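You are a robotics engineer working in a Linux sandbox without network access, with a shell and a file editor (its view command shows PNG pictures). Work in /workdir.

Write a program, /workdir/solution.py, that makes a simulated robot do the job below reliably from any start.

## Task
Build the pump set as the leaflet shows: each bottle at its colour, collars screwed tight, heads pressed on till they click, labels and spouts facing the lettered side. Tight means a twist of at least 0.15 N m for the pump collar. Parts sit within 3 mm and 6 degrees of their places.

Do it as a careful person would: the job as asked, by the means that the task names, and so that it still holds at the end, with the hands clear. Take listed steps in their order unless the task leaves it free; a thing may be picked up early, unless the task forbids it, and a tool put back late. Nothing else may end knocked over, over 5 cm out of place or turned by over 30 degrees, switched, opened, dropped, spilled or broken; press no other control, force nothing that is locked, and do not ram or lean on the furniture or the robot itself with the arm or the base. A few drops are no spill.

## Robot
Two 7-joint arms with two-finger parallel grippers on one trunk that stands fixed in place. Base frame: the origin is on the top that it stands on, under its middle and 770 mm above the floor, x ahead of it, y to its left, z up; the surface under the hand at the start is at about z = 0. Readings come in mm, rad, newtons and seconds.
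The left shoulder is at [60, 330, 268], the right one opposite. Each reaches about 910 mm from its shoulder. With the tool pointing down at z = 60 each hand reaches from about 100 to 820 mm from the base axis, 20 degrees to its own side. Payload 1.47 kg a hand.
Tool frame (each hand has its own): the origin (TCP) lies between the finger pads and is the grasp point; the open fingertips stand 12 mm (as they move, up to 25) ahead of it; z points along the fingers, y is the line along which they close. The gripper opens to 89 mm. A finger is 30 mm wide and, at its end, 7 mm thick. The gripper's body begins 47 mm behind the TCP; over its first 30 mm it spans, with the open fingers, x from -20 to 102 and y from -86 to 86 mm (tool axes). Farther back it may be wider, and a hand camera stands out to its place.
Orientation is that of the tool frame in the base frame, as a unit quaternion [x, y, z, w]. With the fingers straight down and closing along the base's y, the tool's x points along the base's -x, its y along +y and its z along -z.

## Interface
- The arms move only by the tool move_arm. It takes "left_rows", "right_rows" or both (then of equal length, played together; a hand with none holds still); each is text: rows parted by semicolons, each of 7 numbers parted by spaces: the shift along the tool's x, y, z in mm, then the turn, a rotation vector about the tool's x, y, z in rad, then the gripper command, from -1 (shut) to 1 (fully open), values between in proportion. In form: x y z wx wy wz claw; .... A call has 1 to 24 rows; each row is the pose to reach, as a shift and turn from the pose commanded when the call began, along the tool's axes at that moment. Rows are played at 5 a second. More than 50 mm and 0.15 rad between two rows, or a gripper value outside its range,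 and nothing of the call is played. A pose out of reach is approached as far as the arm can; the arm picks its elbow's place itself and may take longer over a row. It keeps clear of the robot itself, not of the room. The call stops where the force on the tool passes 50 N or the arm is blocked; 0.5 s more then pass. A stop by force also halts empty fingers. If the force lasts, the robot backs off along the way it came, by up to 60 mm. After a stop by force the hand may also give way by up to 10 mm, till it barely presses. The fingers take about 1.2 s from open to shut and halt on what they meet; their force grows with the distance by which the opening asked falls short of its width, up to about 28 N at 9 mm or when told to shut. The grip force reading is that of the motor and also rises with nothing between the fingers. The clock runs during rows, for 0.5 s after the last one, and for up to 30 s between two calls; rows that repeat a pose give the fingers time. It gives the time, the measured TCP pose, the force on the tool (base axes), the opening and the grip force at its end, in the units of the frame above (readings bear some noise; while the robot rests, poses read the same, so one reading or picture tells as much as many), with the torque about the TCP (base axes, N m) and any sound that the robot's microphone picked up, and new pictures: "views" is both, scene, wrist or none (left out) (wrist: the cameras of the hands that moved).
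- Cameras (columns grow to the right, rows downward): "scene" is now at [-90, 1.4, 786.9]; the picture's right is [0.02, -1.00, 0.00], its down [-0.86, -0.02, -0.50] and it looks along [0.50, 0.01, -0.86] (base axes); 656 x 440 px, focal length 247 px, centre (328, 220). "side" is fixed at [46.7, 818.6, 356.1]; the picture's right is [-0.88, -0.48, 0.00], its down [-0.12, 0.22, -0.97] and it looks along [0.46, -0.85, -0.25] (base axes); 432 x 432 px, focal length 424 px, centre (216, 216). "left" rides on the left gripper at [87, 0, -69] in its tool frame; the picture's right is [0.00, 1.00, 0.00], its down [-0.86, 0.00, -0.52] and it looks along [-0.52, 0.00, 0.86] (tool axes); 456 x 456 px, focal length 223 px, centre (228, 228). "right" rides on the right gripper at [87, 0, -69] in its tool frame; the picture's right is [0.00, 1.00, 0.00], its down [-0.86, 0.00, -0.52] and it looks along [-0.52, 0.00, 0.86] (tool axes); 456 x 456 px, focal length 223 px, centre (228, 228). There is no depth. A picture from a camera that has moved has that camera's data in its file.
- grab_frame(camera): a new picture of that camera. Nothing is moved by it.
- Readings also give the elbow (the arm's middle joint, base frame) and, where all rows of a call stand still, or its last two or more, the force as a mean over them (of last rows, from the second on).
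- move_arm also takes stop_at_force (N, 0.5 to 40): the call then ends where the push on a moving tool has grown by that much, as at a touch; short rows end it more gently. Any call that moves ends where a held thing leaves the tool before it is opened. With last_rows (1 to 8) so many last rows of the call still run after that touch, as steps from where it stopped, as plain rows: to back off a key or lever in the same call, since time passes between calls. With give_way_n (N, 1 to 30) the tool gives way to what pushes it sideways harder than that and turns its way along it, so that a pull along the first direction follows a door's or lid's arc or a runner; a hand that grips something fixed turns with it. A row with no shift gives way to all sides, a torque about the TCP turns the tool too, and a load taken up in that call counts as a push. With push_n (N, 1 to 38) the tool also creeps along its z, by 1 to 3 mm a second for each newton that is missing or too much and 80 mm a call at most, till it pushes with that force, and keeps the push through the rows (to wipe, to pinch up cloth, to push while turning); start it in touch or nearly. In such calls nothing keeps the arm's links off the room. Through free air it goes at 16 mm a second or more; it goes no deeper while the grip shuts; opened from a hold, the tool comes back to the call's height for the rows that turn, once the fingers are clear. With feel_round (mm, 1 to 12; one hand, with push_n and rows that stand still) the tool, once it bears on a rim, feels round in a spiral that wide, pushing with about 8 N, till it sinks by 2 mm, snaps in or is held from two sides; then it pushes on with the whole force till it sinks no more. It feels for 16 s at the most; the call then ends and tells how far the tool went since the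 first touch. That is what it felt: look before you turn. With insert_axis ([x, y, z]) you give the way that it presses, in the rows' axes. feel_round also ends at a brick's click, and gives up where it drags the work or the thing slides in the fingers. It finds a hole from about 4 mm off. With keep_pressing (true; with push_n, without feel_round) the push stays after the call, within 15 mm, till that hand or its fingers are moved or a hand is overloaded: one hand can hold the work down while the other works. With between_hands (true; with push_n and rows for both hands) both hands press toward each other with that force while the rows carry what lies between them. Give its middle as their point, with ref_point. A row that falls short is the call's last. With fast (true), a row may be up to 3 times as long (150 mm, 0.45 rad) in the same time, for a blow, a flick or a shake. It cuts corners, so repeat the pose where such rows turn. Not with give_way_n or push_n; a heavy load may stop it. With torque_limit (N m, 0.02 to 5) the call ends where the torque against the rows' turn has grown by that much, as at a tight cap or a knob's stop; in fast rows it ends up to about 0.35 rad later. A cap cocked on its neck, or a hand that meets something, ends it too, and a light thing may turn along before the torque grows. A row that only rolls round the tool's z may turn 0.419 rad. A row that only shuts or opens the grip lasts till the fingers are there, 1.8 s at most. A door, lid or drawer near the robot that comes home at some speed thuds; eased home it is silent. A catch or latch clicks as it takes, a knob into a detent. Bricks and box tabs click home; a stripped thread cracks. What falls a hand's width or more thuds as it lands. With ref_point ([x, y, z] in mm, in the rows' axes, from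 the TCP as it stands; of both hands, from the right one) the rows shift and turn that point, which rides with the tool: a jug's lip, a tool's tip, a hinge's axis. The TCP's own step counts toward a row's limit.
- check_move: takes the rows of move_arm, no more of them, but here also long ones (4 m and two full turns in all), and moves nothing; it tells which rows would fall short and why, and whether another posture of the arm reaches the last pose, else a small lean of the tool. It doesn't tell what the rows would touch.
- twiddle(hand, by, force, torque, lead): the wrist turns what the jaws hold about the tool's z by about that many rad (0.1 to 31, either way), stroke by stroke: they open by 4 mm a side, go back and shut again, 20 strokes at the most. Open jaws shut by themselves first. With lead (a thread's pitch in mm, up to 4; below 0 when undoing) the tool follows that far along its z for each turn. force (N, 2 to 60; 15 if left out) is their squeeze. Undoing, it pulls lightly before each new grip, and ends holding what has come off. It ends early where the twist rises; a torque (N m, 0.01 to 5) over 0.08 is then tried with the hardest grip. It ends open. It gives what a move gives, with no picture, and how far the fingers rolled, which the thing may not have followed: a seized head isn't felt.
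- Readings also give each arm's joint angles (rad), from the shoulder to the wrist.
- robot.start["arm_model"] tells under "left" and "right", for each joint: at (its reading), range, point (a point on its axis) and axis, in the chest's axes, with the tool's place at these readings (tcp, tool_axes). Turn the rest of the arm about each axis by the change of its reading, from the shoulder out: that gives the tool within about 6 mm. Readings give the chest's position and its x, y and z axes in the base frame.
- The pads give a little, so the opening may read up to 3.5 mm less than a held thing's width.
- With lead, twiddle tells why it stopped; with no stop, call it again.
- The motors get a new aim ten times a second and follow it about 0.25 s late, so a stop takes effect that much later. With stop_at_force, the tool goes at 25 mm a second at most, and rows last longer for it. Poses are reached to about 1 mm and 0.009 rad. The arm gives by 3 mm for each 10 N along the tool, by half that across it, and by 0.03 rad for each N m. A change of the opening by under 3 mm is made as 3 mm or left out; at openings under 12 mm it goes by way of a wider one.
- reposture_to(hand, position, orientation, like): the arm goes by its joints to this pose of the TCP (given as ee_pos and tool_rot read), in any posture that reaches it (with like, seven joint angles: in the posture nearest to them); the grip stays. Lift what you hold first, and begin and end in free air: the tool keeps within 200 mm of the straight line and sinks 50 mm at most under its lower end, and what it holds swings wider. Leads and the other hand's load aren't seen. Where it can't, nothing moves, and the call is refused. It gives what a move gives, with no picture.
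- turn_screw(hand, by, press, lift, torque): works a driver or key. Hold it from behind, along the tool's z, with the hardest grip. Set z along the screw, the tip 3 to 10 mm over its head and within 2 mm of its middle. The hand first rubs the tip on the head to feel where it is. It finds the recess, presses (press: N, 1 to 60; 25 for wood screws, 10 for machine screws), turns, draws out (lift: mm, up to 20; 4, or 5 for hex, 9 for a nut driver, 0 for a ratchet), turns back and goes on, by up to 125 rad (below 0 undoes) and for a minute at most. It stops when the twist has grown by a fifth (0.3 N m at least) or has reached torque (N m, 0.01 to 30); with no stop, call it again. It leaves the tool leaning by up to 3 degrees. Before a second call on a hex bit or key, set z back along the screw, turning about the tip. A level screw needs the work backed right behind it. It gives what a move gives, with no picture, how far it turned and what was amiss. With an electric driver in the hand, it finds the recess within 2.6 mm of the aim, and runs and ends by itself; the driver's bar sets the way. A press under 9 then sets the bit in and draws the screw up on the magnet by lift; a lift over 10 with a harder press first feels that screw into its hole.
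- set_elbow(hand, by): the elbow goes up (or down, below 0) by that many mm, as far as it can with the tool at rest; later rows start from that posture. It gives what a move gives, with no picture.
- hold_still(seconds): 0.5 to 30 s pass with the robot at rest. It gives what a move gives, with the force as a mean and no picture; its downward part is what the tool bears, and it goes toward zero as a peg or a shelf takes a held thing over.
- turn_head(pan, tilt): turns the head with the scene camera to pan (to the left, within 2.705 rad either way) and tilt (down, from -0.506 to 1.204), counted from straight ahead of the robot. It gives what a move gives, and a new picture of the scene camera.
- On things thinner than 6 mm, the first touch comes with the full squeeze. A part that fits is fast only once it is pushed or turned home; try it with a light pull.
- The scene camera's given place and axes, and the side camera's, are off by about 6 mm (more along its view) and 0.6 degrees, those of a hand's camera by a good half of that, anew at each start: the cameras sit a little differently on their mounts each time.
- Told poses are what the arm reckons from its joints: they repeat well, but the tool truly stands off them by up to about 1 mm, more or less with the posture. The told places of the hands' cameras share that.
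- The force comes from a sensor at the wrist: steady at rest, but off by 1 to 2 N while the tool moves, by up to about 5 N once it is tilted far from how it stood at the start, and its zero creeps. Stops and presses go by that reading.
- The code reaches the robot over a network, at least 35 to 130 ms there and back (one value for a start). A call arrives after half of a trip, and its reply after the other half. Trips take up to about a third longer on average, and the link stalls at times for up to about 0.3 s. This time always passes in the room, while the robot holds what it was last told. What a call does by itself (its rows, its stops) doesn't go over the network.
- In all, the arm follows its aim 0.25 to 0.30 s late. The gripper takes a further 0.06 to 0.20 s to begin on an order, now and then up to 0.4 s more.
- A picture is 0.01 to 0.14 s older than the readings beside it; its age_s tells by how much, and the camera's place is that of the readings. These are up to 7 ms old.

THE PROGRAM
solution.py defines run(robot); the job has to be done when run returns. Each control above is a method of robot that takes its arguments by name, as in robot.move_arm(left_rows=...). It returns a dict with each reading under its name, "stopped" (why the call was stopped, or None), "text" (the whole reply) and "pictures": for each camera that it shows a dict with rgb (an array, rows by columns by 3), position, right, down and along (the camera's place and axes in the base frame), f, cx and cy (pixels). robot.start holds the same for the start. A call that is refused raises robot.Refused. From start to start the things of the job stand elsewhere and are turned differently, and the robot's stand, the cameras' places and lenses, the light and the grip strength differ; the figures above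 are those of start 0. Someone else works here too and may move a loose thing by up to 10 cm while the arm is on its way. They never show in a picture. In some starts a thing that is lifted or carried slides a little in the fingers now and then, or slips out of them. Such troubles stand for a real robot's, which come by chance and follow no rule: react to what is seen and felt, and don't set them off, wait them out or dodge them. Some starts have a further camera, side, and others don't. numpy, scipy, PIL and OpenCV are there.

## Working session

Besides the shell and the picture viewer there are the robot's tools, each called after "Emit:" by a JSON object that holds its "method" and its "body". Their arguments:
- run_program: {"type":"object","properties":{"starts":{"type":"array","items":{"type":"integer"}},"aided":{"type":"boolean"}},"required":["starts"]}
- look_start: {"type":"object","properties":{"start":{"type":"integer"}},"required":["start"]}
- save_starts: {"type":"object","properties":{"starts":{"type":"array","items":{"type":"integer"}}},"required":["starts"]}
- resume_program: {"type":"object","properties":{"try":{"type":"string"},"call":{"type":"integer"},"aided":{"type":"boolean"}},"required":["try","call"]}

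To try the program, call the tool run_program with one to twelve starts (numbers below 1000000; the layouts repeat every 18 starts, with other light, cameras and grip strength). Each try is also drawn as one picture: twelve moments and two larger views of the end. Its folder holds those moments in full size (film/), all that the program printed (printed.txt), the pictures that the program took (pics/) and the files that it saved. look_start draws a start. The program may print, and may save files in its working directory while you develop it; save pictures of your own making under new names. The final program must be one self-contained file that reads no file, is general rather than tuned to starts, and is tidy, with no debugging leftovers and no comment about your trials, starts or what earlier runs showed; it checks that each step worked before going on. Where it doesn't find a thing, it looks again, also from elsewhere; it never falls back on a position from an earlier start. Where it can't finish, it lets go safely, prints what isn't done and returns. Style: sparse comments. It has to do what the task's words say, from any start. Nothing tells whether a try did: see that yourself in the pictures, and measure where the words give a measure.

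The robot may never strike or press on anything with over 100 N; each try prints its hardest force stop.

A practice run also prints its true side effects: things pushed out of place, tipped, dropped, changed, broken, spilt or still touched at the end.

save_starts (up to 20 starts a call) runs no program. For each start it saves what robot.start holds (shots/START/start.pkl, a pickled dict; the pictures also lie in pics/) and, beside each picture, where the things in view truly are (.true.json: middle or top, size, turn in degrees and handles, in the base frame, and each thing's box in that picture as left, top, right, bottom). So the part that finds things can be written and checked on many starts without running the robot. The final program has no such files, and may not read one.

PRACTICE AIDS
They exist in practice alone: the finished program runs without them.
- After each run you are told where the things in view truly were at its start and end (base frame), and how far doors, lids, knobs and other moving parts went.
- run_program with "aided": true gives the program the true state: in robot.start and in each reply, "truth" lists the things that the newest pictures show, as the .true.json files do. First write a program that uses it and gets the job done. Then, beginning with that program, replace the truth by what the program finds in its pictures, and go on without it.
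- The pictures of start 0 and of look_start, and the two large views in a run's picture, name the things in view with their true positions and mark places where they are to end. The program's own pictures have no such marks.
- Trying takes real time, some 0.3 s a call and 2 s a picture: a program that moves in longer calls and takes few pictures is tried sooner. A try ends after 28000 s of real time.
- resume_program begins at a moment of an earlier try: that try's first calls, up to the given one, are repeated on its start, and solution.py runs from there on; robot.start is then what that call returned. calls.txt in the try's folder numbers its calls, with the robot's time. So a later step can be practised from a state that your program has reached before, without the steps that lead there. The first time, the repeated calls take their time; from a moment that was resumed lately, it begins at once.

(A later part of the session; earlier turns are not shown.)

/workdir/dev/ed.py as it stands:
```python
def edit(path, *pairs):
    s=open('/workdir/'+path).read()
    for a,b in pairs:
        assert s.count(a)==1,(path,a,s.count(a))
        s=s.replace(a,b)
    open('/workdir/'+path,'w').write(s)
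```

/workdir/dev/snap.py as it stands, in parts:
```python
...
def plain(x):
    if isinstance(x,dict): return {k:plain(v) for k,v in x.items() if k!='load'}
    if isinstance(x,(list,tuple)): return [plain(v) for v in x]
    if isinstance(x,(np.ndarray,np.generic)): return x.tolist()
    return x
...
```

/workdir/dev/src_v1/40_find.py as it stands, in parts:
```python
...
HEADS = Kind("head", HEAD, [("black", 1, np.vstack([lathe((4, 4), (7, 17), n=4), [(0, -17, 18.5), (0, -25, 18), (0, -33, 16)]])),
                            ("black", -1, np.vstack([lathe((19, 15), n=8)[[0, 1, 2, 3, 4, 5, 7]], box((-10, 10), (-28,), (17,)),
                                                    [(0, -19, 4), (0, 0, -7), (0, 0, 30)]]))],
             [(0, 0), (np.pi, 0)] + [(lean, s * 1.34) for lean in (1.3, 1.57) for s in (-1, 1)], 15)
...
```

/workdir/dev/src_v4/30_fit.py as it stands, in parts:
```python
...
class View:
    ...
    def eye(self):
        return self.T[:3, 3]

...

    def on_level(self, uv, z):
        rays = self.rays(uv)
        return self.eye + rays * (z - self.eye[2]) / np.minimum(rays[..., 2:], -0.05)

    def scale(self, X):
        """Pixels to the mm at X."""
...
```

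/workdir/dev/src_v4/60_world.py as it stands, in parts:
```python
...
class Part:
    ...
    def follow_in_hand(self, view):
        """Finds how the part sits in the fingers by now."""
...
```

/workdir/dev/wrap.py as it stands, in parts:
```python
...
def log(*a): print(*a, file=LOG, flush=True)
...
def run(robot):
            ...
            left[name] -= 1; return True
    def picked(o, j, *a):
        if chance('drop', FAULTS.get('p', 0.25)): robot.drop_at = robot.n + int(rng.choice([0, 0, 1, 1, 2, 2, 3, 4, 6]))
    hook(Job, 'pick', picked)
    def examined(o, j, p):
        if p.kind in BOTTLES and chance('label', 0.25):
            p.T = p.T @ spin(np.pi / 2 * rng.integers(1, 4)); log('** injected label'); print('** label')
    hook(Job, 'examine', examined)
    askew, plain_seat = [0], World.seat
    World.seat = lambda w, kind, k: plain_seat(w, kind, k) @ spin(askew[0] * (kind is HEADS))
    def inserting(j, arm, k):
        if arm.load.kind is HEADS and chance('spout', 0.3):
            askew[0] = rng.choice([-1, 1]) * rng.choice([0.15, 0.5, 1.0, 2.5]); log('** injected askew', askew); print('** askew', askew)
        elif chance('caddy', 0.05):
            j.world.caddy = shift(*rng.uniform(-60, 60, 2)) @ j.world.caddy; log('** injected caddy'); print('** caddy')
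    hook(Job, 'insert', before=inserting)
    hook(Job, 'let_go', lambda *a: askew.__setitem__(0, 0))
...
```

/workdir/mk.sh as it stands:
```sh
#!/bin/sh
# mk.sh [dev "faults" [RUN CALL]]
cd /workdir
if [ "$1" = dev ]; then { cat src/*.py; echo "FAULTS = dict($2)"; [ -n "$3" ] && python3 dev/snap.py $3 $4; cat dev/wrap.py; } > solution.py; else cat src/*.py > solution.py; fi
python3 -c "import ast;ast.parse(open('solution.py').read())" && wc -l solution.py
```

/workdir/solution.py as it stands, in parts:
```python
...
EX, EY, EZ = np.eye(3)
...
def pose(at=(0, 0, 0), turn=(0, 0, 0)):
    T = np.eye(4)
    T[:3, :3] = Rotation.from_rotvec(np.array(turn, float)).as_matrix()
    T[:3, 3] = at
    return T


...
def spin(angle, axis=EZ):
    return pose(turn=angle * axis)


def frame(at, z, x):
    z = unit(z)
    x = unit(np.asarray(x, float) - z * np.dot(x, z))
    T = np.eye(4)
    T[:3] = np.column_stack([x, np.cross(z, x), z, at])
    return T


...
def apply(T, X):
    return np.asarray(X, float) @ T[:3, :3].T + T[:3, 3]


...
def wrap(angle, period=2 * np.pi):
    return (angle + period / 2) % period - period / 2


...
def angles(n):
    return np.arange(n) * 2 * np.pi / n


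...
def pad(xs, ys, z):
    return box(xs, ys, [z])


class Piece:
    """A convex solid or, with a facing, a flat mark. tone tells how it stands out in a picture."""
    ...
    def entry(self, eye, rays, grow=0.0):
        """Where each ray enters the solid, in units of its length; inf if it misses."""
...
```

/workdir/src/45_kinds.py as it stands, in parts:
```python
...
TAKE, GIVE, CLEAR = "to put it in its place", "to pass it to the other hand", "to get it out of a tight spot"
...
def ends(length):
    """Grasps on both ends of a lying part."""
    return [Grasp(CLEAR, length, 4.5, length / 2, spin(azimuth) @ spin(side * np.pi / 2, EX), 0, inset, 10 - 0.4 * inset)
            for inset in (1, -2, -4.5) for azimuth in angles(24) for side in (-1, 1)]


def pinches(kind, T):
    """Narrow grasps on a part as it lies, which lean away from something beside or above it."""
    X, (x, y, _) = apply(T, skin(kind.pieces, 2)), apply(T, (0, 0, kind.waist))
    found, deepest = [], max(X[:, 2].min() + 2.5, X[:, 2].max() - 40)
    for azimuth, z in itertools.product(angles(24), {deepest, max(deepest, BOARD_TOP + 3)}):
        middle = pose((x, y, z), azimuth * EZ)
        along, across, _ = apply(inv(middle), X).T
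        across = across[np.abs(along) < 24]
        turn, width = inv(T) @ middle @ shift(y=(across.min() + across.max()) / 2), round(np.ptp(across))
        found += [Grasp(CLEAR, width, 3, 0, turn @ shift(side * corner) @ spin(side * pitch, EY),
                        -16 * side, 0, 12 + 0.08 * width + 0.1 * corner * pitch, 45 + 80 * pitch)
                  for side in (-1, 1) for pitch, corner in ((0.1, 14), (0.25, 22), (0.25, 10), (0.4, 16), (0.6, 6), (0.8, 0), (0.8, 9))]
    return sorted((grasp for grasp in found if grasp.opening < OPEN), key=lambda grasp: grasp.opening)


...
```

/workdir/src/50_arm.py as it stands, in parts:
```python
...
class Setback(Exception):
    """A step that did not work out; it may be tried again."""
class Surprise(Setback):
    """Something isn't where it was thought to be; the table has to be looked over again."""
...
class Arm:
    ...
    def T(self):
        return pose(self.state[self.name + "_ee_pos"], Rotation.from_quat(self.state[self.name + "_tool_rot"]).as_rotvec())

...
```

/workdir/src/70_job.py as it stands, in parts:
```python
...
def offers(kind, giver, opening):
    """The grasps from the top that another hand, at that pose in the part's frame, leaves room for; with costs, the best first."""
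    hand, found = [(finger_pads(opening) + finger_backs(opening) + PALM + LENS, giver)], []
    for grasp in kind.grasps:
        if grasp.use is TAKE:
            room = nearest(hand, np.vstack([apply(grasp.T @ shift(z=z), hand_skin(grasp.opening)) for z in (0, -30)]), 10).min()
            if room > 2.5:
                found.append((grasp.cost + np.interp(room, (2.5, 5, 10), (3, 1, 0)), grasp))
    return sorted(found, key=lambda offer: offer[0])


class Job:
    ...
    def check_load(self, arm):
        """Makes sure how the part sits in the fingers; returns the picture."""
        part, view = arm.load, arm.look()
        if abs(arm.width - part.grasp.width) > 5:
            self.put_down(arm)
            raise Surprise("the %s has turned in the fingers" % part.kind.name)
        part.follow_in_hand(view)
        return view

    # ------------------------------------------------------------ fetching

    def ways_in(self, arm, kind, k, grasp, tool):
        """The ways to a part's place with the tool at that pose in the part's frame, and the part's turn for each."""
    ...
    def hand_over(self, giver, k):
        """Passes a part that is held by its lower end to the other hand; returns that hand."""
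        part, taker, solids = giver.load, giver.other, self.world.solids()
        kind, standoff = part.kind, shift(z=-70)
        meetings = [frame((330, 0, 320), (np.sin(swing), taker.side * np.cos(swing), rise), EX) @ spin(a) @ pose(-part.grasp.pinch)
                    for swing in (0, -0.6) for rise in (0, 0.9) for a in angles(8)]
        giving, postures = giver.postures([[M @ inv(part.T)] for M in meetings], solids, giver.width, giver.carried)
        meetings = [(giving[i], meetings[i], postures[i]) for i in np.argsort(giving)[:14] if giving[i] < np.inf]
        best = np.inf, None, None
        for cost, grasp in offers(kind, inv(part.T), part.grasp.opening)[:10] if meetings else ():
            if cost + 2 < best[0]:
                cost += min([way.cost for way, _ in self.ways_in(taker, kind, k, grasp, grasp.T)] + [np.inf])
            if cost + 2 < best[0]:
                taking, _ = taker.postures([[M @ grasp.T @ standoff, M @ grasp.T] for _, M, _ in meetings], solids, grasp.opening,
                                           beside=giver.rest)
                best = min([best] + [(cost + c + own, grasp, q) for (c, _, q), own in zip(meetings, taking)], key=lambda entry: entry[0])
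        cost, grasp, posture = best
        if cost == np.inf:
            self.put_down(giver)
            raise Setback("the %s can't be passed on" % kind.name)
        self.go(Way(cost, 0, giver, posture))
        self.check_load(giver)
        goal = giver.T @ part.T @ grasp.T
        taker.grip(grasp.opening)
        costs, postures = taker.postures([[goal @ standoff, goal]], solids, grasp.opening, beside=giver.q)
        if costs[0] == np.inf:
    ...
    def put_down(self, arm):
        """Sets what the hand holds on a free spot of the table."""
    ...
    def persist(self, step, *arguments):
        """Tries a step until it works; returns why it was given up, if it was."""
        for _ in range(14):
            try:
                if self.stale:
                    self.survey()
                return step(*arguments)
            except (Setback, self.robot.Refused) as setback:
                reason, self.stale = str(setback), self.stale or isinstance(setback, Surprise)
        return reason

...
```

```bash
cd /workdir/dev; python3 - <<'E'
from ed import edit
edit('src/70_job.py',
('''        if abs(arm.width - part.grasp.width) > 5:
            self.put_down(arm)
            raise Surprise("the %s has turned in the fingers" % part.kind.name)
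        part.follow_in_hand(view)
        return view
''','''        if abs(arm.width - part.grasp.width) > 5:
            self.put_down(arm)
            raise Surprise("the %s has turned in the fingers" % part.kind.name)
        part.follow_in_hand(view)
        if part.kind is HEADS and part.grasp.use is TAKE and abs(part.T[1, 2]) > 0.07:
            self.put_down(arm)
            raise Setback("the head sits crooked in the fingers")
        return view
'''),
('''            except (Setback, self.robot.Refused) as setback:
                reason, self.stale = str(setback), self.stale or isinstance(setback, Surprise)
''','''            except (Setback, self.robot.Refused, ValueError) as setback:  # ValueError: a fit with nothing to go by
                reason, self.stale = str(setback), self.stale or isinstance(setback, (Surprise, ValueError))
'''))
E
cd ..; cat src/40_find.py; awk 'length>130{print FILENAME":"FNR": "length}' src/*.py
```

```text
# ---------------------------------------------------------------- finding things

def ramp(x, zero, one):
    return np.clip((x - zero) / (one - zero), 0, 1)


def balance(views):
    """Sets a camera's gains so that the table has the colour of wood."""
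    spots = np.array([(x, y, 0) for x in range(120, 520, 10) for y in range(-480, 500, 10)], float)
    seen = []
    for view in views:
        uv = view.pixels(spots)
        seen.append(view.sample(view.rgb, uv)[view.clear(uv) & (np.linalg.norm(spots - view.eye, axis=1) < 520)])
    seen = np.vstack(seen) + 8
    views[0].mount.gains = np.float32((1.27, 1, 0.68) / np.median(seen / seen[:, 1:2], axis=0))


@functools.lru_cache(24)
def tints(view):
    """Layers from 0 to 1 that tell how much each pixel looks like each material."""
    rgb = cv2.GaussianBlur(view.rgb * view.mount.gains, (0, 0), 0.7)
    rgb *= 150 / np.median(rgb.mean(2)[view.hidden == 0])
    r, g, b = cv2.split(np.log(rgb + 12))
    light = (r + g + b) / 3 - np.log(162)
    layers = {"teal": ramp(g - r, 0.08, 0.25), "purple": ramp(b - g, 0.1, 0.3) * ramp(r - g, 0, 0.1),
              "orange": ramp(r - g, 0.4, 0.55) * ramp(b - g, 0.1, -0.1), "dark": ramp(light, -0.1, -1.1),
              "hole": ramp(rgb.max(2), 70, 30), "board": ramp(r - g, 0.34, 0.08) * ramp(g - b, 0.02, 0.12)}
    plain = (1 - layers["teal"]) * (1 - layers["purple"])
    grey = plain * ramp(r - b, 0.5, 0.1)
    black = plain * ramp(rgb[..., 0] - 0.6 * rgb[..., 2], 80, 35)
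    return dict(layers, grey=grey, white=grey * ramp(light, -0.3, 0.2), black=black)


@functools.lru_cache(24)
def steepness(view):
    """A weight for each pixel: high where it looks straight down."""
    uv = np.dstack(np.meshgrid(*map(np.arange, view.size)))
    return (ramp(-unit(view.rays(uv))[..., 2], 0.35, 1) ** 1.5 * (view.hidden == 0)).astype(np.float32)


def sweep(views, probes, turns, low, high, cell, screens=()):
    """Scores the shape, turned each way, at each place of a level grid. Returns the scores and the places.

    A probe is a material, a weight and the shape's points that should (or, below 0, should not) show it.
    """
    size = np.round((np.array(high) - low) / cell).astype(int) + 1
    edge = int(max(np.linalg.norm(points, axis=1).max() for _, _, points in probes) / cell + 60 / cell) + 1
    whole = tuple(int(n) for n in size[::-1] + 2 * edge)
    corners = np.float32([(0, 0), (0, 1), (1, 0), (1, 1)]) * 50

    def warp(image, H):
        return cv2.warpPerspective(image, H, whole, flags=cv2.INTER_LINEAR | cv2.WARP_INVERSE_MAP)

    @functools.lru_cache(None)
    def sights(z):
        found = []
        for view in views:
            X = np.column_stack([low + (corners[:, ::-1] - edge) * cell, np.full(4, z)])
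            c = apply(inv(view.T), X)
            c = np.column_stack([view.f * c[:, :2] + c[:, 2:] * view.centre, c[:, 2]])
            H = np.column_stack([(c[2] - c[0]) / 50, (c[1] - c[0]) / 50, c[0]])
            weight = steepness(view) * np.float32((400 / max(view.eye[2] - z, 100)) ** 1.5)
            tall = [(Piece(np.maximum(apply(T, piece.points), (-1e4, -1e4, z)), facing=EZ)) for pieces, T in screens
                    for piece in pieces if apply(T, piece.points)[:, 2].max() > z + 10]
            weight = weight * (1 - view.silhouette(tall, np.eye(4)))
            found.append((H, warp(weight, H)))
        return found

    @functools.lru_cache(None)
    def level(tint, z, unseen):
        total = sum(weight * warp(tints(view)[tint], H) for view, (H, weight) in zip(views, sights(z)))
        return (total + 0.1 * unseen) / (sum(weight for _, weight in sights(z)) + 0.1)

    scores = np.zeros((len(turns), *size), np.float32)
    for score, T in zip(scores, turns):
        for tint, weight, points in probes:
            cells = np.round(apply(T, points) / (cell, cell, 4)).astype(int) + (edge, edge, 0)
            score += weight / len(points) * sum(
                level(tint, 4 * max(k, 0), 0.6 * (weight < 0))[i:i + size[0], j:j + size[1]] for i, j, k in cells)
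    return scores, low + cell * np.dstack(np.meshgrid(*map(np.arange, size), indexing="ij"))


def peaks(scores, places, turns, count, apart):
    """The best poses, each some way from the others."""
    best, found = scores.max(0), []
    for _ in range(count):
        i, j = np.unravel_index(best.argmax(), best.shape)
        found.append((float(best[i, j]), shift(*places[i, j]) @ turns[scores[:, i, j].argmax()]))
        best = np.where(np.linalg.norm(places - places[i, j], axis=2) < apart, -9, best)
    return found


def border(x, y, z, step):
    xs, ys = (np.linspace(*span, int(abs(span[1] - span[0]) / step) + 2) for span in (x, y))
    return np.vstack([pad(xs, y, z), pad(x, ys[1:-1], z)])


FLOOR = np.array([20, -620]), np.array([760, 640])
CADDY_PROBES = [("white", 1, np.vstack([pad(np.linspace(-108, 108, 11), [33], 40), pad((-107, -37, 37, 107), (-32, -10, 10), 40)])),
                ("white", -0.7, border((-128, 128), (-53, 53), 40, 30))]
CADDY_PROBES += [(colour, 0.4, pad(PITCH * (k - 1) + np.array([-12, 0, 12]), (-35, -31), 40)) for k, colour in enumerate(COLOURS)]
RACK_PROBES = [("board", 1, border((-96, 96), (-116, 30), 8, 25)),
               ("board", -1, np.vstack([pad((-116, 116), np.linspace(-136, 30, 8), 4), pad(np.linspace(-93, 93, 9), [-136], 4)])),
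               ("board", 0.5, pad((-90, -31, 31, 90), (72, 90, 108), SHELF_TOP)),
               ("white", 0.5, pad((-PUMP_PITCH, 0, PUMP_PITCH), [SHELF_Y], 120))]
TRAY_PROBES = [("board", 1, border((-42, 42), (-127, 127), 8, 25)), ("board", -1, border((-60, 60), (-145, 145), 4, 25))]
LEAFLET_PROBES = [("grey", 1, np.vstack([pad(np.linspace(-195, 195, 12), [-97 + 0.46 * z], z) for z in (16, 48, 100)])),
                  ("grey", -1, np.vstack([pad(np.linspace(-195, 195, 12), [-115], 0), pad((-235, 235), (-95, -70, -45), 0)]))]


def spot(views, probes, yaws, cell):
    """The best score and pose of a large thing that stands on the table."""
    turns = [spin(yaw) for yaw in yaws]
    return peaks(*sweep(views, probes, turns, *FLOOR, cell), turns, 1, 0)[0]


def calibrate(near, far, caddy):
    """Finds how a hand's camera sits on it, from the caddy seen from several sides."""
    body = Body(CADDY, caddy, (20, 20, 0.7, 0.001, 0.001, 0.1))
    body.refine(near, (10, 8, 6, 4, 2), near[0].mount)
    return body.refine(near + far, (3, 2, 0, 0), near[0].mount)


def hidden_share(screens, eye, centre):
    return 1 - in_sight(screens, eye, centre + box((-10, 0, 10), (-10, 0, 10), (0, 8))).mean()


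def best_views(views, centre, size, screens=()):
    """The nearest views that show all of a thing from above."""
    corners = centre + box(*[(-size, size)] * 3)
    fit = [view for view in views if view.clear(view.pixels(centre)) and view.inside(view.pixels(corners)).all()
           and unit(view.eye - centre)[2] > 0.5 and hidden_share(screens, view.eye, centre) < 0.5]
    return sorted(fit, key=lambda view: norm(view.eye - centre))[:5]


def looks(views, tint, X):
    """How much the points look like a material; a half where none of them shows."""
    seen = [view.sample(tints(view)[tint], view.pixels(X))[view.clear(view.pixels(X))] for view in views]
    return np.concatenate(seen + [[0.5]]).mean()


def overlap(kind, T, views):
    """How well the shape covers the pixels of its material, and no others near it."""
    shares = []
    for view in views:
        seen, tint = view.hidden == 0, tints(view)[kind.tint]
        inner = view.silhouette(kind.pieces, T) * seen
        outer = cv2.dilate(inner, np.ones((1 + 2 * int(0.2 * kind.length * view.scale(T[:3, 3])),) * 2, np.uint8)) * seen
        shares.append((tint * inner).sum() / (inner.sum() + (tint * (outer - inner)).sum() + 1))
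    return float(np.mean(shares))


def identify(kind, views, near, screens, floors):
    """Fits the part near a place in each way that it may lie there. Returns the best fit."""
    def ranked(poses, spans):
        fits = [Body(kind.pieces, T, (6, 6, 4, 0.25, 0.25, 0.3), kind.middle, screens=screens).refine(views, spans)
                for T in poses]
        for fit in fits:
            fit.merit = fit.support + overlap(kind, fit.T, views)
        return sorted(fits, key=lambda fit: -fit.merit)

    def reversed_poses(poses):
        return [T @ shift(z=2 * kind.waist) @ spin(np.pi, EY) for T in poses if abs(T[2, 2]) < 0.6]

    poses, within = [], 24 if kind.length > 100 else 14
    for rest in kind.rests:
        turns = kind.turns(36, floors, [rest])
        scores, places = sweep(views, kind.probes, turns, near[:2] - within, near[:2] + within, 2, screens)
        scores, places = scores.reshape(len(turns), -1), places.reshape(-1, 2)
        guesses = [(scores[k].max(), shift(*places[scores[k].argmax()]) @ turns[k]) for k in np.argsort(-scores.max(1))[:48]]
        guesses = [T for _, T in sorted(guesses, key=lambda guess: -guess[0] - overlap(kind, guess[1], views))]
        poses += guesses[:2] + [T for T in guesses[2:] if kind.apart(T, guesses[0]) > 2][:1]
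    poses = [fit.T for fit in ranked(poses, (6, 4, 4, 3, 0))[:4]]
    best, random = ranked(poses + reversed_poses(poses[:2]), (5, 3, 2, 2, 1, 0))[0], np.random.default_rng(0)
    for attempt in range(4):
        if 0.25 < best.support < 0.7:
            centre = apply(best.T, kind.middle)
            if attempt == 1:
                poses = [shift(*centre[:2]) @ T for T in kind.turns(12 if kind.round else 8, [np.mean(floors)])]
            else:
                moves = random.normal(0, 0.04, (5, 3)) + np.outer((-0.28, -0.14, 0, 0.14, 0.28), best.T[:3, 2])
                poses = [pose(centre + kind.length * move * (1, 1, 0), random.normal(0, 0.15) * EZ) @ pose(-centre) @ best.T
                         for move in moves] + reversed_poses([best.T])
            best = max(best, ranked(poses, (8, 6, 4, 3, 2, 1, 0))[0], key=lambda fit: fit.merit)
    return best


def face_label(colour, T, views, screens):
    """Turns a bottle's pose till its -y is the labelled face. Also tells how clear the case is."""
    spots = box(np.linspace(-15, 15, 7), [-23], np.linspace(47, 83, 9))
    sides, shares = [T @ spin(a) for a in angles(4)], []
    for side in sides:
        total, weights = 0.05, 0.1
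        for view in views:
            X = apply(side, spots)
            seen = view.clear(view.pixels(X)) & in_sight(screens, view.eye, X)
            weight = seen * ramp(np.dot(unit(X.mean(0) - view.eye), side[:3, 1]), 0.25, 0.55)
            total += (weight * (1 - view.sample(tints(view)[colour], view.pixels(X)))).mean()
            weights += weight.mean()
        shares.append(total / weights)
    return sides[np.argmax(shares)], float(np.diff(sorted(shares))[-1])
src/40_find.py:101: 132
src/45_kinds.py:60: 136
src/70_job.py:18: 131
src/70_job.py:281: 131
src/70_job.py:292: 137
```

```bash
cd /workdir/dev; python3 - <<'E'
from ed import edit
edit('src/40_find.py',
('''CADDY_PROBES = [("white", 1, np.vstack([pad(np.linspace(-108, 108, 11), [33], 40), pad((-107, -37, 37, 107), (-32, -10, 10), 40)])),
''','''CADDY_PROBES = [("white", 1, np.vstack([pad(np.linspace(-108, 108, 11), [33], 40),
                                        pad((-107, -37, 37, 107), (-32, -10, 10), 40)])),
'''),
('tall = [(Piece(np.maximum(apply(T, piece.points), (-1e4, -1e4, z)), facing=EZ)) for','tall = [Piece(np.maximum(apply(T, piece.points), (-1e4, -1e4, z)), facing=EZ) for'))
edit('src/45_kinds.py',
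('''                  for side in (-1, 1) for pitch, corner in ((0.1, 14), (0.25, 22), (0.25, 10), (0.4, 16), (0.6, 6), (0.8, 0), (0.8, 9))]
''','''                  for side in (-1, 1)
                  for pitch, corner in ((0.1, 14), (0.25, 22), (0.25, 10), (0.4, 16), (0.6, 6), (0.8, 0), (0.8, 9))]
'''))
edit('src/70_job.py',
('''"""The grasps from the top that another hand, at that pose in the part's frame, leaves room for; with costs, the best first."""''',
 '''"""Costs and grasps from the top that another hand, at that pose in the part's frame, leaves room for; the best first."""'''),
('''        meetings = [frame((330, 0, 320), (np.sin(swing), taker.side * np.cos(swing), rise), EX) @ spin(a) @ pose(-part.grasp.pinch)
                    for swing in (0, -0.6) for rise in (0, 0.9) for a in angles(8)]
''','''        meetings = [frame((330, 0, 320), (np.sin(swing), taker.side * np.cos(swing), rise), EX) @ spin(a)
                    @ pose(-part.grasp.pinch) for swing in (0, -0.6) for rise in (0, 0.9) for a in angles(8)]
'''),
('''                best = min([best] + [(cost + c + own, grasp, q) for (c, _, q), own in zip(meetings, taking)], key=lambda entry: entry[0])
''','''                best = min([best] + [(cost + c + own, grasp, q) for (c, _, q), own in zip(meetings, taking)],
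                           key=lambda entry: entry[0])
'''))
edit('dev/wrap.py',
('''    askew, plain_seat''','''    def guarded(plain):
        def wrapped(*a):
            try: return plain(*a)
            except ValueError: log('!! ValueError', traceback.format_exc()); print('ValueError'); raise
        wrapped.__name__ = plain.__name__
        return wrapped
    for name in ('survey', 'install', 'tighten', 'check_labels', 'point_spout'): setattr(Job, name, guarded(getattr(Job, name)))
    askew, plain_seat'''))
E
cd ..; ./mk.sh; python3 - <<'E'
import re,collections
s=open('/workdir/solution.py').read()
names=collections.Counter(re.findall(r'[A-Za-z_]\w*',s))
import ast
t=ast.parse(s)
d=set()
for n in ast.walk(t):
    if isinstance(n,(ast.FunctionDef,ast.ClassDef)): d.add(n.name)
    if isinstance(n,ast.Name) and isinstance(n.ctx,ast.Store): d.add(n.id)
    if isinstance(n,ast.Attribute) and isinstance(n.ctx,ast.Store): d.add(n.attr)
    if isinstance(n,ast.arg): d.add(n.arg)
print([x for x in d if names[x]<2])
E
awk 'length>130' solution.py; cd dev; export OMP_NUM_THREADS=1 OPENBLAS_NUM_THREADS=1; (python3 fake.py 16,4 & python3 fake.py 0,11; wait); cd ..; ./mk.sh dev
```

```text
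1904 solution.py
['run', 'on_level']
16 11s 222 tL0.1>0.2 pL0.3>0.3 oL1.9>0.7 dL0.6>0.3 dR0.5>0.7 dR0.1>0.4 cR0.0>1.4 cL1.2>0.5 cR8.5>1.0 hR0.1>1.7 hR0.1>0.6 hR1.0>0.4
0 12s 251 tL0.7>0.1 pL0.1>0.5 oLg6.1>1.6>1.0 dR0.1>0.3 dR0.1>0.3 dR0.1>0.5 cR0.7>0.3 cR0.8>0.5 cR2.4>0.9 hL1.3>0.2 hL0.6>0.3 hRg5.5>1.5>0.6
4 12s 260 tL0.5>0.4 pL0.1>0.2 oL2.4>0.3 dR0.5>0.1 dR0.1>0.3 dR0.1>0.4 cR0.2>0.2 cR0.6>0.4 cR0.9>0.7 hL1.0>0.5 hR2.6>0.4 hRx13.6 FAIL(the head lies awkwardly) hRg4.8>4.4>1.4
11 12s 261 tL0.1>0.1 pL0.1>0.4 oL2.3>1.1 dR0.5>0.4 dR0.1>0.4 dR0.1>0.5 cR1.2>0.6 cR0.6>0.5 cR4.1>1.1 hR2.1>0.6 hL1.1>0.2 hRx13.2 FAIL(the head lies awkwardly) hRg4.7>5.2>2.4
2050 solution.py
```

```bash
cd /workdir/dev; python3 - <<'E'
from ed import edit
edit('src/30_fit.py',
('''    def on_level(self, uv, z):
        rays = self.rays(uv)
        return self.eye + rays * (z - self.eye[2]) / np.minimum(rays[..., 2:], -0.05)

''',''))
E
cd ..; ./mk.sh dev
```

```text
2046 solution.py
```

Emit:
{"method": "run_program", "body": {"starts": [214,200,201,202,203,204]}}

```text
start 214: the program ran to its end; ended at 734 s after 450 calls; force stops 0; side effects: none; picture: runs/038_start214/film.png
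truly, at the start (base frame, mm): pump caddy middle [309.0, 163.0, 20.0], turned -122.0 degrees; teal pump bottle middle [403.0, 434.0, 64.0], turned -45.0 degrees; dip tube pump middle [486.0, -64.0, 81.0], turned -90.0 degrees; purple pump bottle middle [471.0, 321.0, 61.0], turned -133.0 degrees; dip tube pump middle [486.0, -126.0, 81.0], turned -90.0 degrees; orange pump bottle middle [258.0, 357.0, 64.0], turned 164.0 degrees; dip tube pump middle [485.0, -188.0, 81.0], turned -90.0 degrees; pump collar middle [379.0, -45.0, 18.0], turned 103.0 degrees; pump head middle [298.0, -47.0, 19.0], turned 25.0 degrees; pump collar middle [427.0, -130.0, 18.0], turned -138.0 degrees; pump head middle [312.0, -124.0, 19.0], turned -90.0 degrees; pump collar middle [429.0, -238.0, 16.0], turned 103.0 degrees; pump head middle [325.0, -211.0, 19.0], turned 159.0 degrees; pump parts rack middle [396.0, -125.0, 56.0], turned -90.0 degrees; leaflet middle [669.0, 209.0, 133.0], turned -89.0 degrees; bottle board middle [354.0, 398.0, 4.0], turned -93.0 degrees
truly, at the end (base frame, mm): pump caddy middle [309.0, 163.0, 20.0], turned -122.0 degrees; teal pump bottle middle [349.0, 226.0, 68.0], turned -122.0 degrees; dip tube pump middle [348.0, 226.0, 93.0], turned -152.0 degrees; purple pump bottle middle [309.0, 163.0, 68.0], turned -121.0 degrees; dip tube pump middle [309.0, 163.0, 93.0], turned 0.0 degrees; orange pump bottle middle [270.0, 99.0, 68.0], turned -120.0 degrees; dip tube pump middle [269.0, 100.0, 93.0], turned -60.0 degrees; pump collar middle [349.0, 226.0, 120.0], turned 119.0 degrees; pump head middle [336.0, 233.0, 160.0], turned -122.0 degrees; pump collar middle [309.0, 163.0, 120.0], turned 8.0 degrees; pump head middle [297.0, 170.0, 160.0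], turned -121.0 degrees; pump collar middle [270.0, 99.0, 120.0], turned 138.0 degrees; pump head middle [258.0, 107.0, 160.0], turned -121.0 degrees; sand satin eyeshadow palette lid middle [265.0, -584.0, 205.0], turned to -0.0 degrees (shut 0.0, open 115.0); sand satin eyeshadow palette middle [265.0, -584.0, 197.0], turned -90.0 degrees; striped box lid middle [305.0, -665.0, 377.0], turned -115.0 degrees
truly, parts that move: sand satin eyeshadow palette lid turns from 0 (shut) to 115 (open) degrees: -0 at the start, -0 to -0 on the way, -0 at the end; white drawer unit top drawer slides from 0 (shut) to 250 (open) mm: -0 at the start, -0 to -0 on the way, -0 at the end
[535] the collar lies awkwardly
The pump set is built.

start 200: the program ran to its end; ended at 752 s after 479 calls; force stops 0; side effects: none; picture: runs/038_start200/film.png
truly, at the start (base frame, mm): pump caddy middle [275.0, 108.0, 20.0], turned -131.0 degrees; teal pump bottle middle [305.0, 380.0, 64.0], turned -90.0 degrees; dip tube pump middle [405.0, -138.0, 81.0], turned -90.0 degrees; purple pump bottle middle [433.0, 383.0, 64.0], turned -89.0 degrees; dip tube pump middle [405.0, -200.0, 81.0], turned -90.0 degrees; orange pump bottle middle [183.0, 388.0, 64.0], turned -94.0 degrees; dip tube pump middle [405.0, -262.0, 81.0], turned -90.0 degrees; pump collar middle [290.0, -88.0, 16.0], turned 45.0 degrees; pump head middle [134.0, -119.0, 11.0], turned -19.0 degrees; pump collar middle [296.0, -244.0, 18.0], turned -123.0 degrees; pump head middle [231.0, -200.0, 19.0], turned -90.0 degrees; pump collar middle [287.0, -313.0, 16.0], turned -144.0 degrees; pump head middle [197.0, -259.0, 19.0], turned 150.0 degrees; pump parts rack middle [315.0,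 -200.0, 56.0], turned -90.0 degrees; leaflet middle [590.0, 69.0, 133.0], turned -80.0 degrees; bottle board middle [305.0, 380.0, 4.0], turned -90.0 degrees
truly, at the end (base frame, mm): pump caddy middle [275.0, 108.0, 20.0], turned -131.0 degrees; teal pump bottle middle [323.0, 164.0, 68.0], turned -130.0 degrees; dip tube pump middle [323.0, 164.0, 93.0], turned -40.0 degrees; purple pump bottle middle [276.0, 108.0, 68.0], turned -130.0 degrees; dip tube pump middle [276.0, 108.0, 93.0], turned -10.0 degrees; orange pump bottle middle [227.0, 52.0, 68.0], turned -131.0 degrees; dip tube pump middle [227.0, 52.0, 93.0], turned -71.0 degrees; pump collar middle [276.0, 108.0, 120.0], turned 100.0 degrees; pump head middle [216.0, 60.0, 160.0], turned -131.0 degrees; pump collar middle [323.0, 164.0, 120.0], turned -59.0 degrees; pump head middle [313.0, 173.0, 161.0], turned -131.0 degrees; pump collar middle [227.0, 52.0, 120.0], turned -79.0 degrees; pump head middle [265.0, 117.0, 160.0], turned -131.0 degrees; sand satin eyeshadow palette lid middle [215.0, -634.0, 205.0], turned to -0.0 degrees (shut 0.0, open 115.0); sand satin eyeshadow palette middle [215.0, -634.0, 197.0], turned -90.0 degrees; striped box lid middle [255.0, -715.0, 377.0], turned -115.0 degrees
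truly, parts that move: sand satin eyeshadow palette lid turns from 0 (shut) to 115 (open) degrees: -0 at the start, -0 to -0 on the way, -0 at the end
The pump set is built.

start 201: the program ran to its end; ended at 1566 s after 1009 calls; force stops 0; side effects: none; picture: runs/038_start201/film.png
truly, at the start (base frame, mm): pump caddy middle [276.0, 51.0, 20.0], turned 38.0 degrees; teal pump bottle middle [315.0, 329.0, 64.0], turned 24.0 degrees; dip tube pump middle [411.0, -177.0, 81.0], turned -85.0 degrees; purple pump bottle middle [440.0, 299.0, 64.0], turned -111.0 degrees; dip tube pump middle [417.0, -239.0, 81.0], turned -85.0 degrees; orange pump bottle middle [197.0, 219.0, 61.0], turned 131.0 degrees; dip tube pump middle [423.0, -301.0, 81.0], turned -85.0 degrees; pump collar middle [360.0, -172.0, 18.0], turned 122.0 degrees; pump head middle [189.0, -164.0, 19.0], turned -129.0 degrees; pump collar middle [337.0, -266.0, 18.0], turned -19.0 degrees; pump head middle [282.0, -235.0, 19.0], turned 1.0 degrees; pump collar middle [329.0, -362.0, 15.0], turned 145.0 degrees; pump head middle [229.0, -333.0, 19.0], turned -127.0 degrees; pump parts rack middle [328.0, -248.0, 56.0], turned -85.0 degrees; leaflet middle [633.0, 132.0, 133.0], turned -76.0 degrees; hair roller middle [300.0, -604.0, 133.0], turned 180.0 degrees
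truly, at the end (base frame, mm): pump caddy middle [276.0, 51.0, 20.0], turned 38.0 degrees; teal pump bottle middle [218.0, 6.0, 68.0], turned 39.0 degrees; dip tube pump middle [217.0, 6.0, 93.0], turned -21.0 degrees; purple pump bottle middle [311.0, -324.0, 32.0], turned -87.0 degrees; dip tube pump middle [286.0, -325.0, 32.0], turned -87.0 degrees; orange pump bottle middle [335.0, 96.0, 68.0], turned 39.0 degrees; dip tube pump middle [335.0, 96.0, 93.0], turned -17.0 degrees; pump collar middle [259.0, -327.0, 32.0], turned 93.0 degrees; pump head middle [255.0, 45.0, 36.0], turned 22.0 degrees; pump collar middle [218.0, 6.0, 120.0], turned -85.0 degrees; pump head middle [289.0, 52.0, 32.0], turned -60.0 degrees; pump collar middle [335.0, 96.0, 120.0], turned 157.0 degrees; pump head middle [225.0, -5.0, 160.0], turned 38.0 degrees; sand satin eyeshadow palette lid middle [215.0, -684.0, 205.0], turned to -0.0 degrees (shut 0.0, open 115.0); hair roller middle [200.0, -604.0, 133.0], turned 180.0 degrees; sand satin eyeshadow palette middle [215.0, -684.0, 197.0], turned -90.0 degrees
truly, parts that move: sand satin eyeshadow palette lid turns from 0 (shut) to 115 (open) degrees: -0 at the start, -0 to -0 on the way, -0 at the end
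[652] the head sits too high
[668] the right hand doesn't get where it should
[774] the head isn't in its place
[893] the head isn't in its place
[942] no head is in sight
[998] no head is in sight
[1052] no head is in sight
[1230] the head isn't in its place
[1287] no head is in sight
[1340] no head is in sight
[1394] no head is in sight
[1453] no head is in sight
[1506] no head is in sight
[1559] no head is in sight
Gave up: no head is in sight.
Not done: the head of the purple bottle; the head of the orange bottle; the check of the teal bottle's spout; the check of the purple bottle's spout; the check of the orange bottle's spout.

start 202: the program ran to its end; ended at 883 s after 548 calls; force stops 0; side effects: none; picture: runs/038_start202/film.png
truly, at the start (base frame, mm): pump caddy middle [352.0, 43.0, 20.0], turned 120.0 degrees; teal pump bottle middle [349.0, 281.0, 64.0], turned 2.0 degrees; dip tube pump middle [468.0, -162.0, 81.0], turned -89.0 degrees; purple pump bottle middle [448.0, 267.0, 64.0], turned -90.0 degrees; dip tube pump middle [470.0, -224.0, 81.0], turned -89.0 degrees; orange pump bottle middle [261.0, 327.0, 64.0], turned -81.0 degrees; dip tube pump middle [471.0, -286.0, 81.0], turned -89.0 degrees; pump collar middle [394.0, -160.0, 18.0], turned -134.0 degrees; pump head middle [277.0, -164.0, 19.0], turned -89.0 degrees; pump collar middle [367.0, -237.0, 18.0], turned -62.0 degrees; pump head middle [240.0, -258.0, 8.0], turned -45.0 degrees; pump collar middle [386.0, -288.0, 18.0], turned -89.0 degrees; pump head middle [284.0, -302.0, 19.0], turned -18.0 degrees; pump parts rack middle [380.0, -226.0, 56.0], turned -89.0 degrees; leaflet middle [637.0, -43.0, 133.0], turned -92.0 degrees; hair roller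 middle [350.0, -604.0, 133.0], turned 180.0 degrees
truly, at the end (base frame, mm): pump caddy middle [352.0, 43.0, 20.0], turned 120.0 degrees; teal pump bottle middle [389.0, -21.0, 68.0], turned 121.0 degrees; dip tube pump middle [390.0, -20.0, 93.0], turned -89.0 degrees; purple pump bottle middle [352.0, 44.0, 68.0], turned 120.0 degrees; dip tube pump middle [315.0, 108.0, 93.0], turned 157.0 degrees; orange pump bottle middle [315.0, 108.0, 68.0], turned 121.0 degrees; dip tube pump middle [353.0, 45.0, 93.0], turned 31.0 degrees; pump collar middle [315.0, 108.0, 120.0], turned -111.0 degrees; pump head middle [401.0, -13.0, 160.0], turned 120.0 degrees; pump collar middle [352.0, 44.0, 120.0], turned 20.0 degrees; pump head middle [327.0, 114.0, 160.0], turned 120.0 degrees; pump collar middle [389.0, -21.0, 120.0], turned -68.0 degrees; pump head middle [365.0, 51.0, 160.0], turned 120.0 degrees; sand satin eyeshadow palette lid middle [265.0, -684.0, 205.0], turned to -0.0 degrees (shut 0.0, open 115.0); hair roller middle [250.0, -604.0, 133.0], turned 180.0 degrees; sand satin eyeshadow palette middle [265.0, -684.0, 197.0], turned -90.0 degrees
truly, parts that move: sand satin eyeshadow palette lid turns from 0 (shut) to 115 (open) degrees: -0 at the start, -0 to -0 on the way, -0 at the end; white drawer unit top drawer slides from 0 (shut) to 250 (open) mm: -0 at the start, -0 to -0 on the way, -0 at the end
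[278] the pump has turned in the fingers
[780] the head lies awkwardly
The pump set is built.

start 203: the program ran to its end; ended at 684 s after 397 calls; force stops 0; side effects: none; picture: runs/038_start203/film.png
truly, at the start (base frame, mm): pump caddy middle [333.0, 39.0, 20.0], turned -1.0 degrees; teal pump bottle middle [344.0, 256.0, 64.0], turned -65.0 degrees; dip tube pump middle [475.0, -160.0, 81.0], turned -90.0 degrees; purple pump bottle middle [464.0, 233.0, 64.0], turned -97.0 degrees; dip tube pump middle [475.0, -222.0, 81.0], turned -90.0 degrees; orange pump bottle middle [252.0, 221.0, 64.0], turned -96.0 degrees; dip tube pump middle [476.0, -284.0, 81.0], turned -90.0 degrees; pump collar middle [390.0, -161.0, 18.0], turned -90.0 degrees; pump head middle [292.0, -142.0, 19.0], turned 150.0 degrees; pump collar middle [425.0, -218.0, 18.0], turned 58.0 degrees; pump head middle [272.0, -212.0, 19.0], turned 46.0 degrees; pump collar middle [330.0, -338.0, 15.0], turned 102.0 degrees; pump head middle [302.0, -286.0, 19.0], turned -90.0 degrees; leaflet middle [692.0, 131.0, 133.0], turned -87.0 degrees; pump parts rack middle [385.0, -223.0, 56.0], turned -90.0 degrees; bottle board middle [361.0, 250.0, 4.0], turned -87.0 degrees
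truly, at the end (base frame, mm): pump caddy middle [333.0, 39.0, 20.0], turned -1.0 degrees; teal pump bottle middle [260.0, 40.0, 68.0], turned -1.0 degrees; dip tube pump middle [259.0, 40.0, 93.0], turned -32.0 degrees; purple pump bottle middle [334.0, 40.0, 68.0], turned -1.0 degrees; dip tube pump middle [333.0, 39.0, 93.0], turned -31.0 degrees; orange pump bottle middle [407.0, 38.0, 68.0], turned -1.0 degrees; dip tube pump middle [407.0, 38.0, 93.0], turned -31.0 degrees; pump collar middle [260.0, 40.0, 120.0], turned -168.0 degrees; pump head middle [333.0, 25.0, 160.0], turned 0.0 degrees; pump collar middle [334.0, 40.0, 120.0], turned -23.0 degrees; pump head middle [406.0, 25.0, 160.0], turned -1.0 degrees; pump collar middle [407.0, 38.0, 120.0], turned 148.0 degrees; pump head middle [259.0, 26.0, 160.0], turned 0.0 degrees; sand satin eyeshadow palette lid middle [265.0, -684.0, 205.0], turned to -0.0 degrees (shut 0.0, open 115.0); hair roller middle [250.0, -604.0, 133.0], turned 180.0 degrees; sand satin eyeshadow palette middle [265.0, -684.0, 197.0], turned -90.0 degrees
truly, parts that move: sand satin eyeshadow palette lid turns from 0 (shut) to 115 (open) degrees: -0 at the start, -0 to -0 on the way, -0 at the end
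The pump set is built.

start 204: the program ran to its end; ended at 1269 s after 812 calls; force stops 0; side effects: none; picture: runs/038_start204/film.png
truly, at the start (base frame, mm): pump caddy middle [341.0, 7.0, 20.0], turned -65.0 degrees; teal pump bottle middle [297.0, 280.0, 64.0], turned -53.0 degrees; dip tube pump middle [403.0, -247.0, 81.0], turned -89.0 degrees; purple pump bottle middle [388.0, 272.0, 64.0], turned 70.0 degrees; dip tube pump middle [404.0, -309.0, 81.0], turned -89.0 degrees; orange pump bottle middle [118.0, 215.0, 24.0], turned 0.0 degrees; dip tube pump middle [406.0, -371.0, 81.0], turned -89.0 degrees; pump collar middle [333.0, -197.0, 16.0], turned 21.0 degrees; pump head middle [210.0, -217.0, 19.0], turned 14.0 degrees; pump collar middle [290.0, -300.0, 18.0], turned 110.0 degrees; pump head middle [225.0, -319.0, 19.0], turned 45.0 degrees; pump collar middle [305.0, -406.0, 18.0], turned -22.0 degrees; pump head middle [226.0, -395.0, 19.0], turned 31.0 degrees; pump parts rack middle [314.0, -311.0, 56.0], turned -89.0 degrees; leaflet middle [586.0, 111.0, 133.0], turned -87.0 degrees; hair roller middle [300.0, -654.0, 133.0], turned -180.0 degrees
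truly, at the end (base frame, mm): pump caddy middle [341.0, 7.0, 20.0], turned -66.0 degrees; teal pump bottle middle [311.0, 75.0, 68.0], turned -65.0 degrees; dip tube pump middle [310.0, 75.0, 93.0], turned -35.0 degrees; purple pump bottle middle [341.0, 7.0, 68.0], turned -66.0 degrees; dip tube pump middle [342.0, 7.0, 93.0], turned -37.0 degrees; orange pump bottle middle [372.0, -60.0, 68.0], turned -64.0 degrees; dip tube pump middle [373.0, -60.0, 93.0], turned 176.0 degrees; pump collar middle [372.0, -60.0, 120.0], turned -82.0 degrees; pump head middle [329.0, 2.0, 160.0], turned -66.0 degrees; pump collar middle [311.0, 75.0, 120.0], turned -85.0 degrees; pump head middle [360.0, -66.0, 160.0], turned -65.0 degrees; pump collar middle [341.0, 7.0, 120.0], turned 108.0 degrees; pump head middle [298.0, 70.0, 160.0], turned -65.0 degrees; hair roller middle [200.0, -654.0, 133.0], turned -180.0 degrees; hair roller middle [250.0, -654.0, 133.0], turned -180.0 degrees; sand satin eyeshadow palette lid middle [215.0, -734.0, 205.0], turned to -0.0 degrees (shut 0.0, open 115.0)
truly, parts that move: sand satin eyeshadow palette lid turns from 0 (shut) to 115 (open) degrees: -0 at the start, -0 to -0 on the way, -0 at the end
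[189] the orange bottle has moved
[291] the orange bottle wasn't taken
[400] the orange bottle wasn't taken
[506] the orange bottle wasn't taken
[612] the orange bottle wasn't taken
The pump set is built.
```

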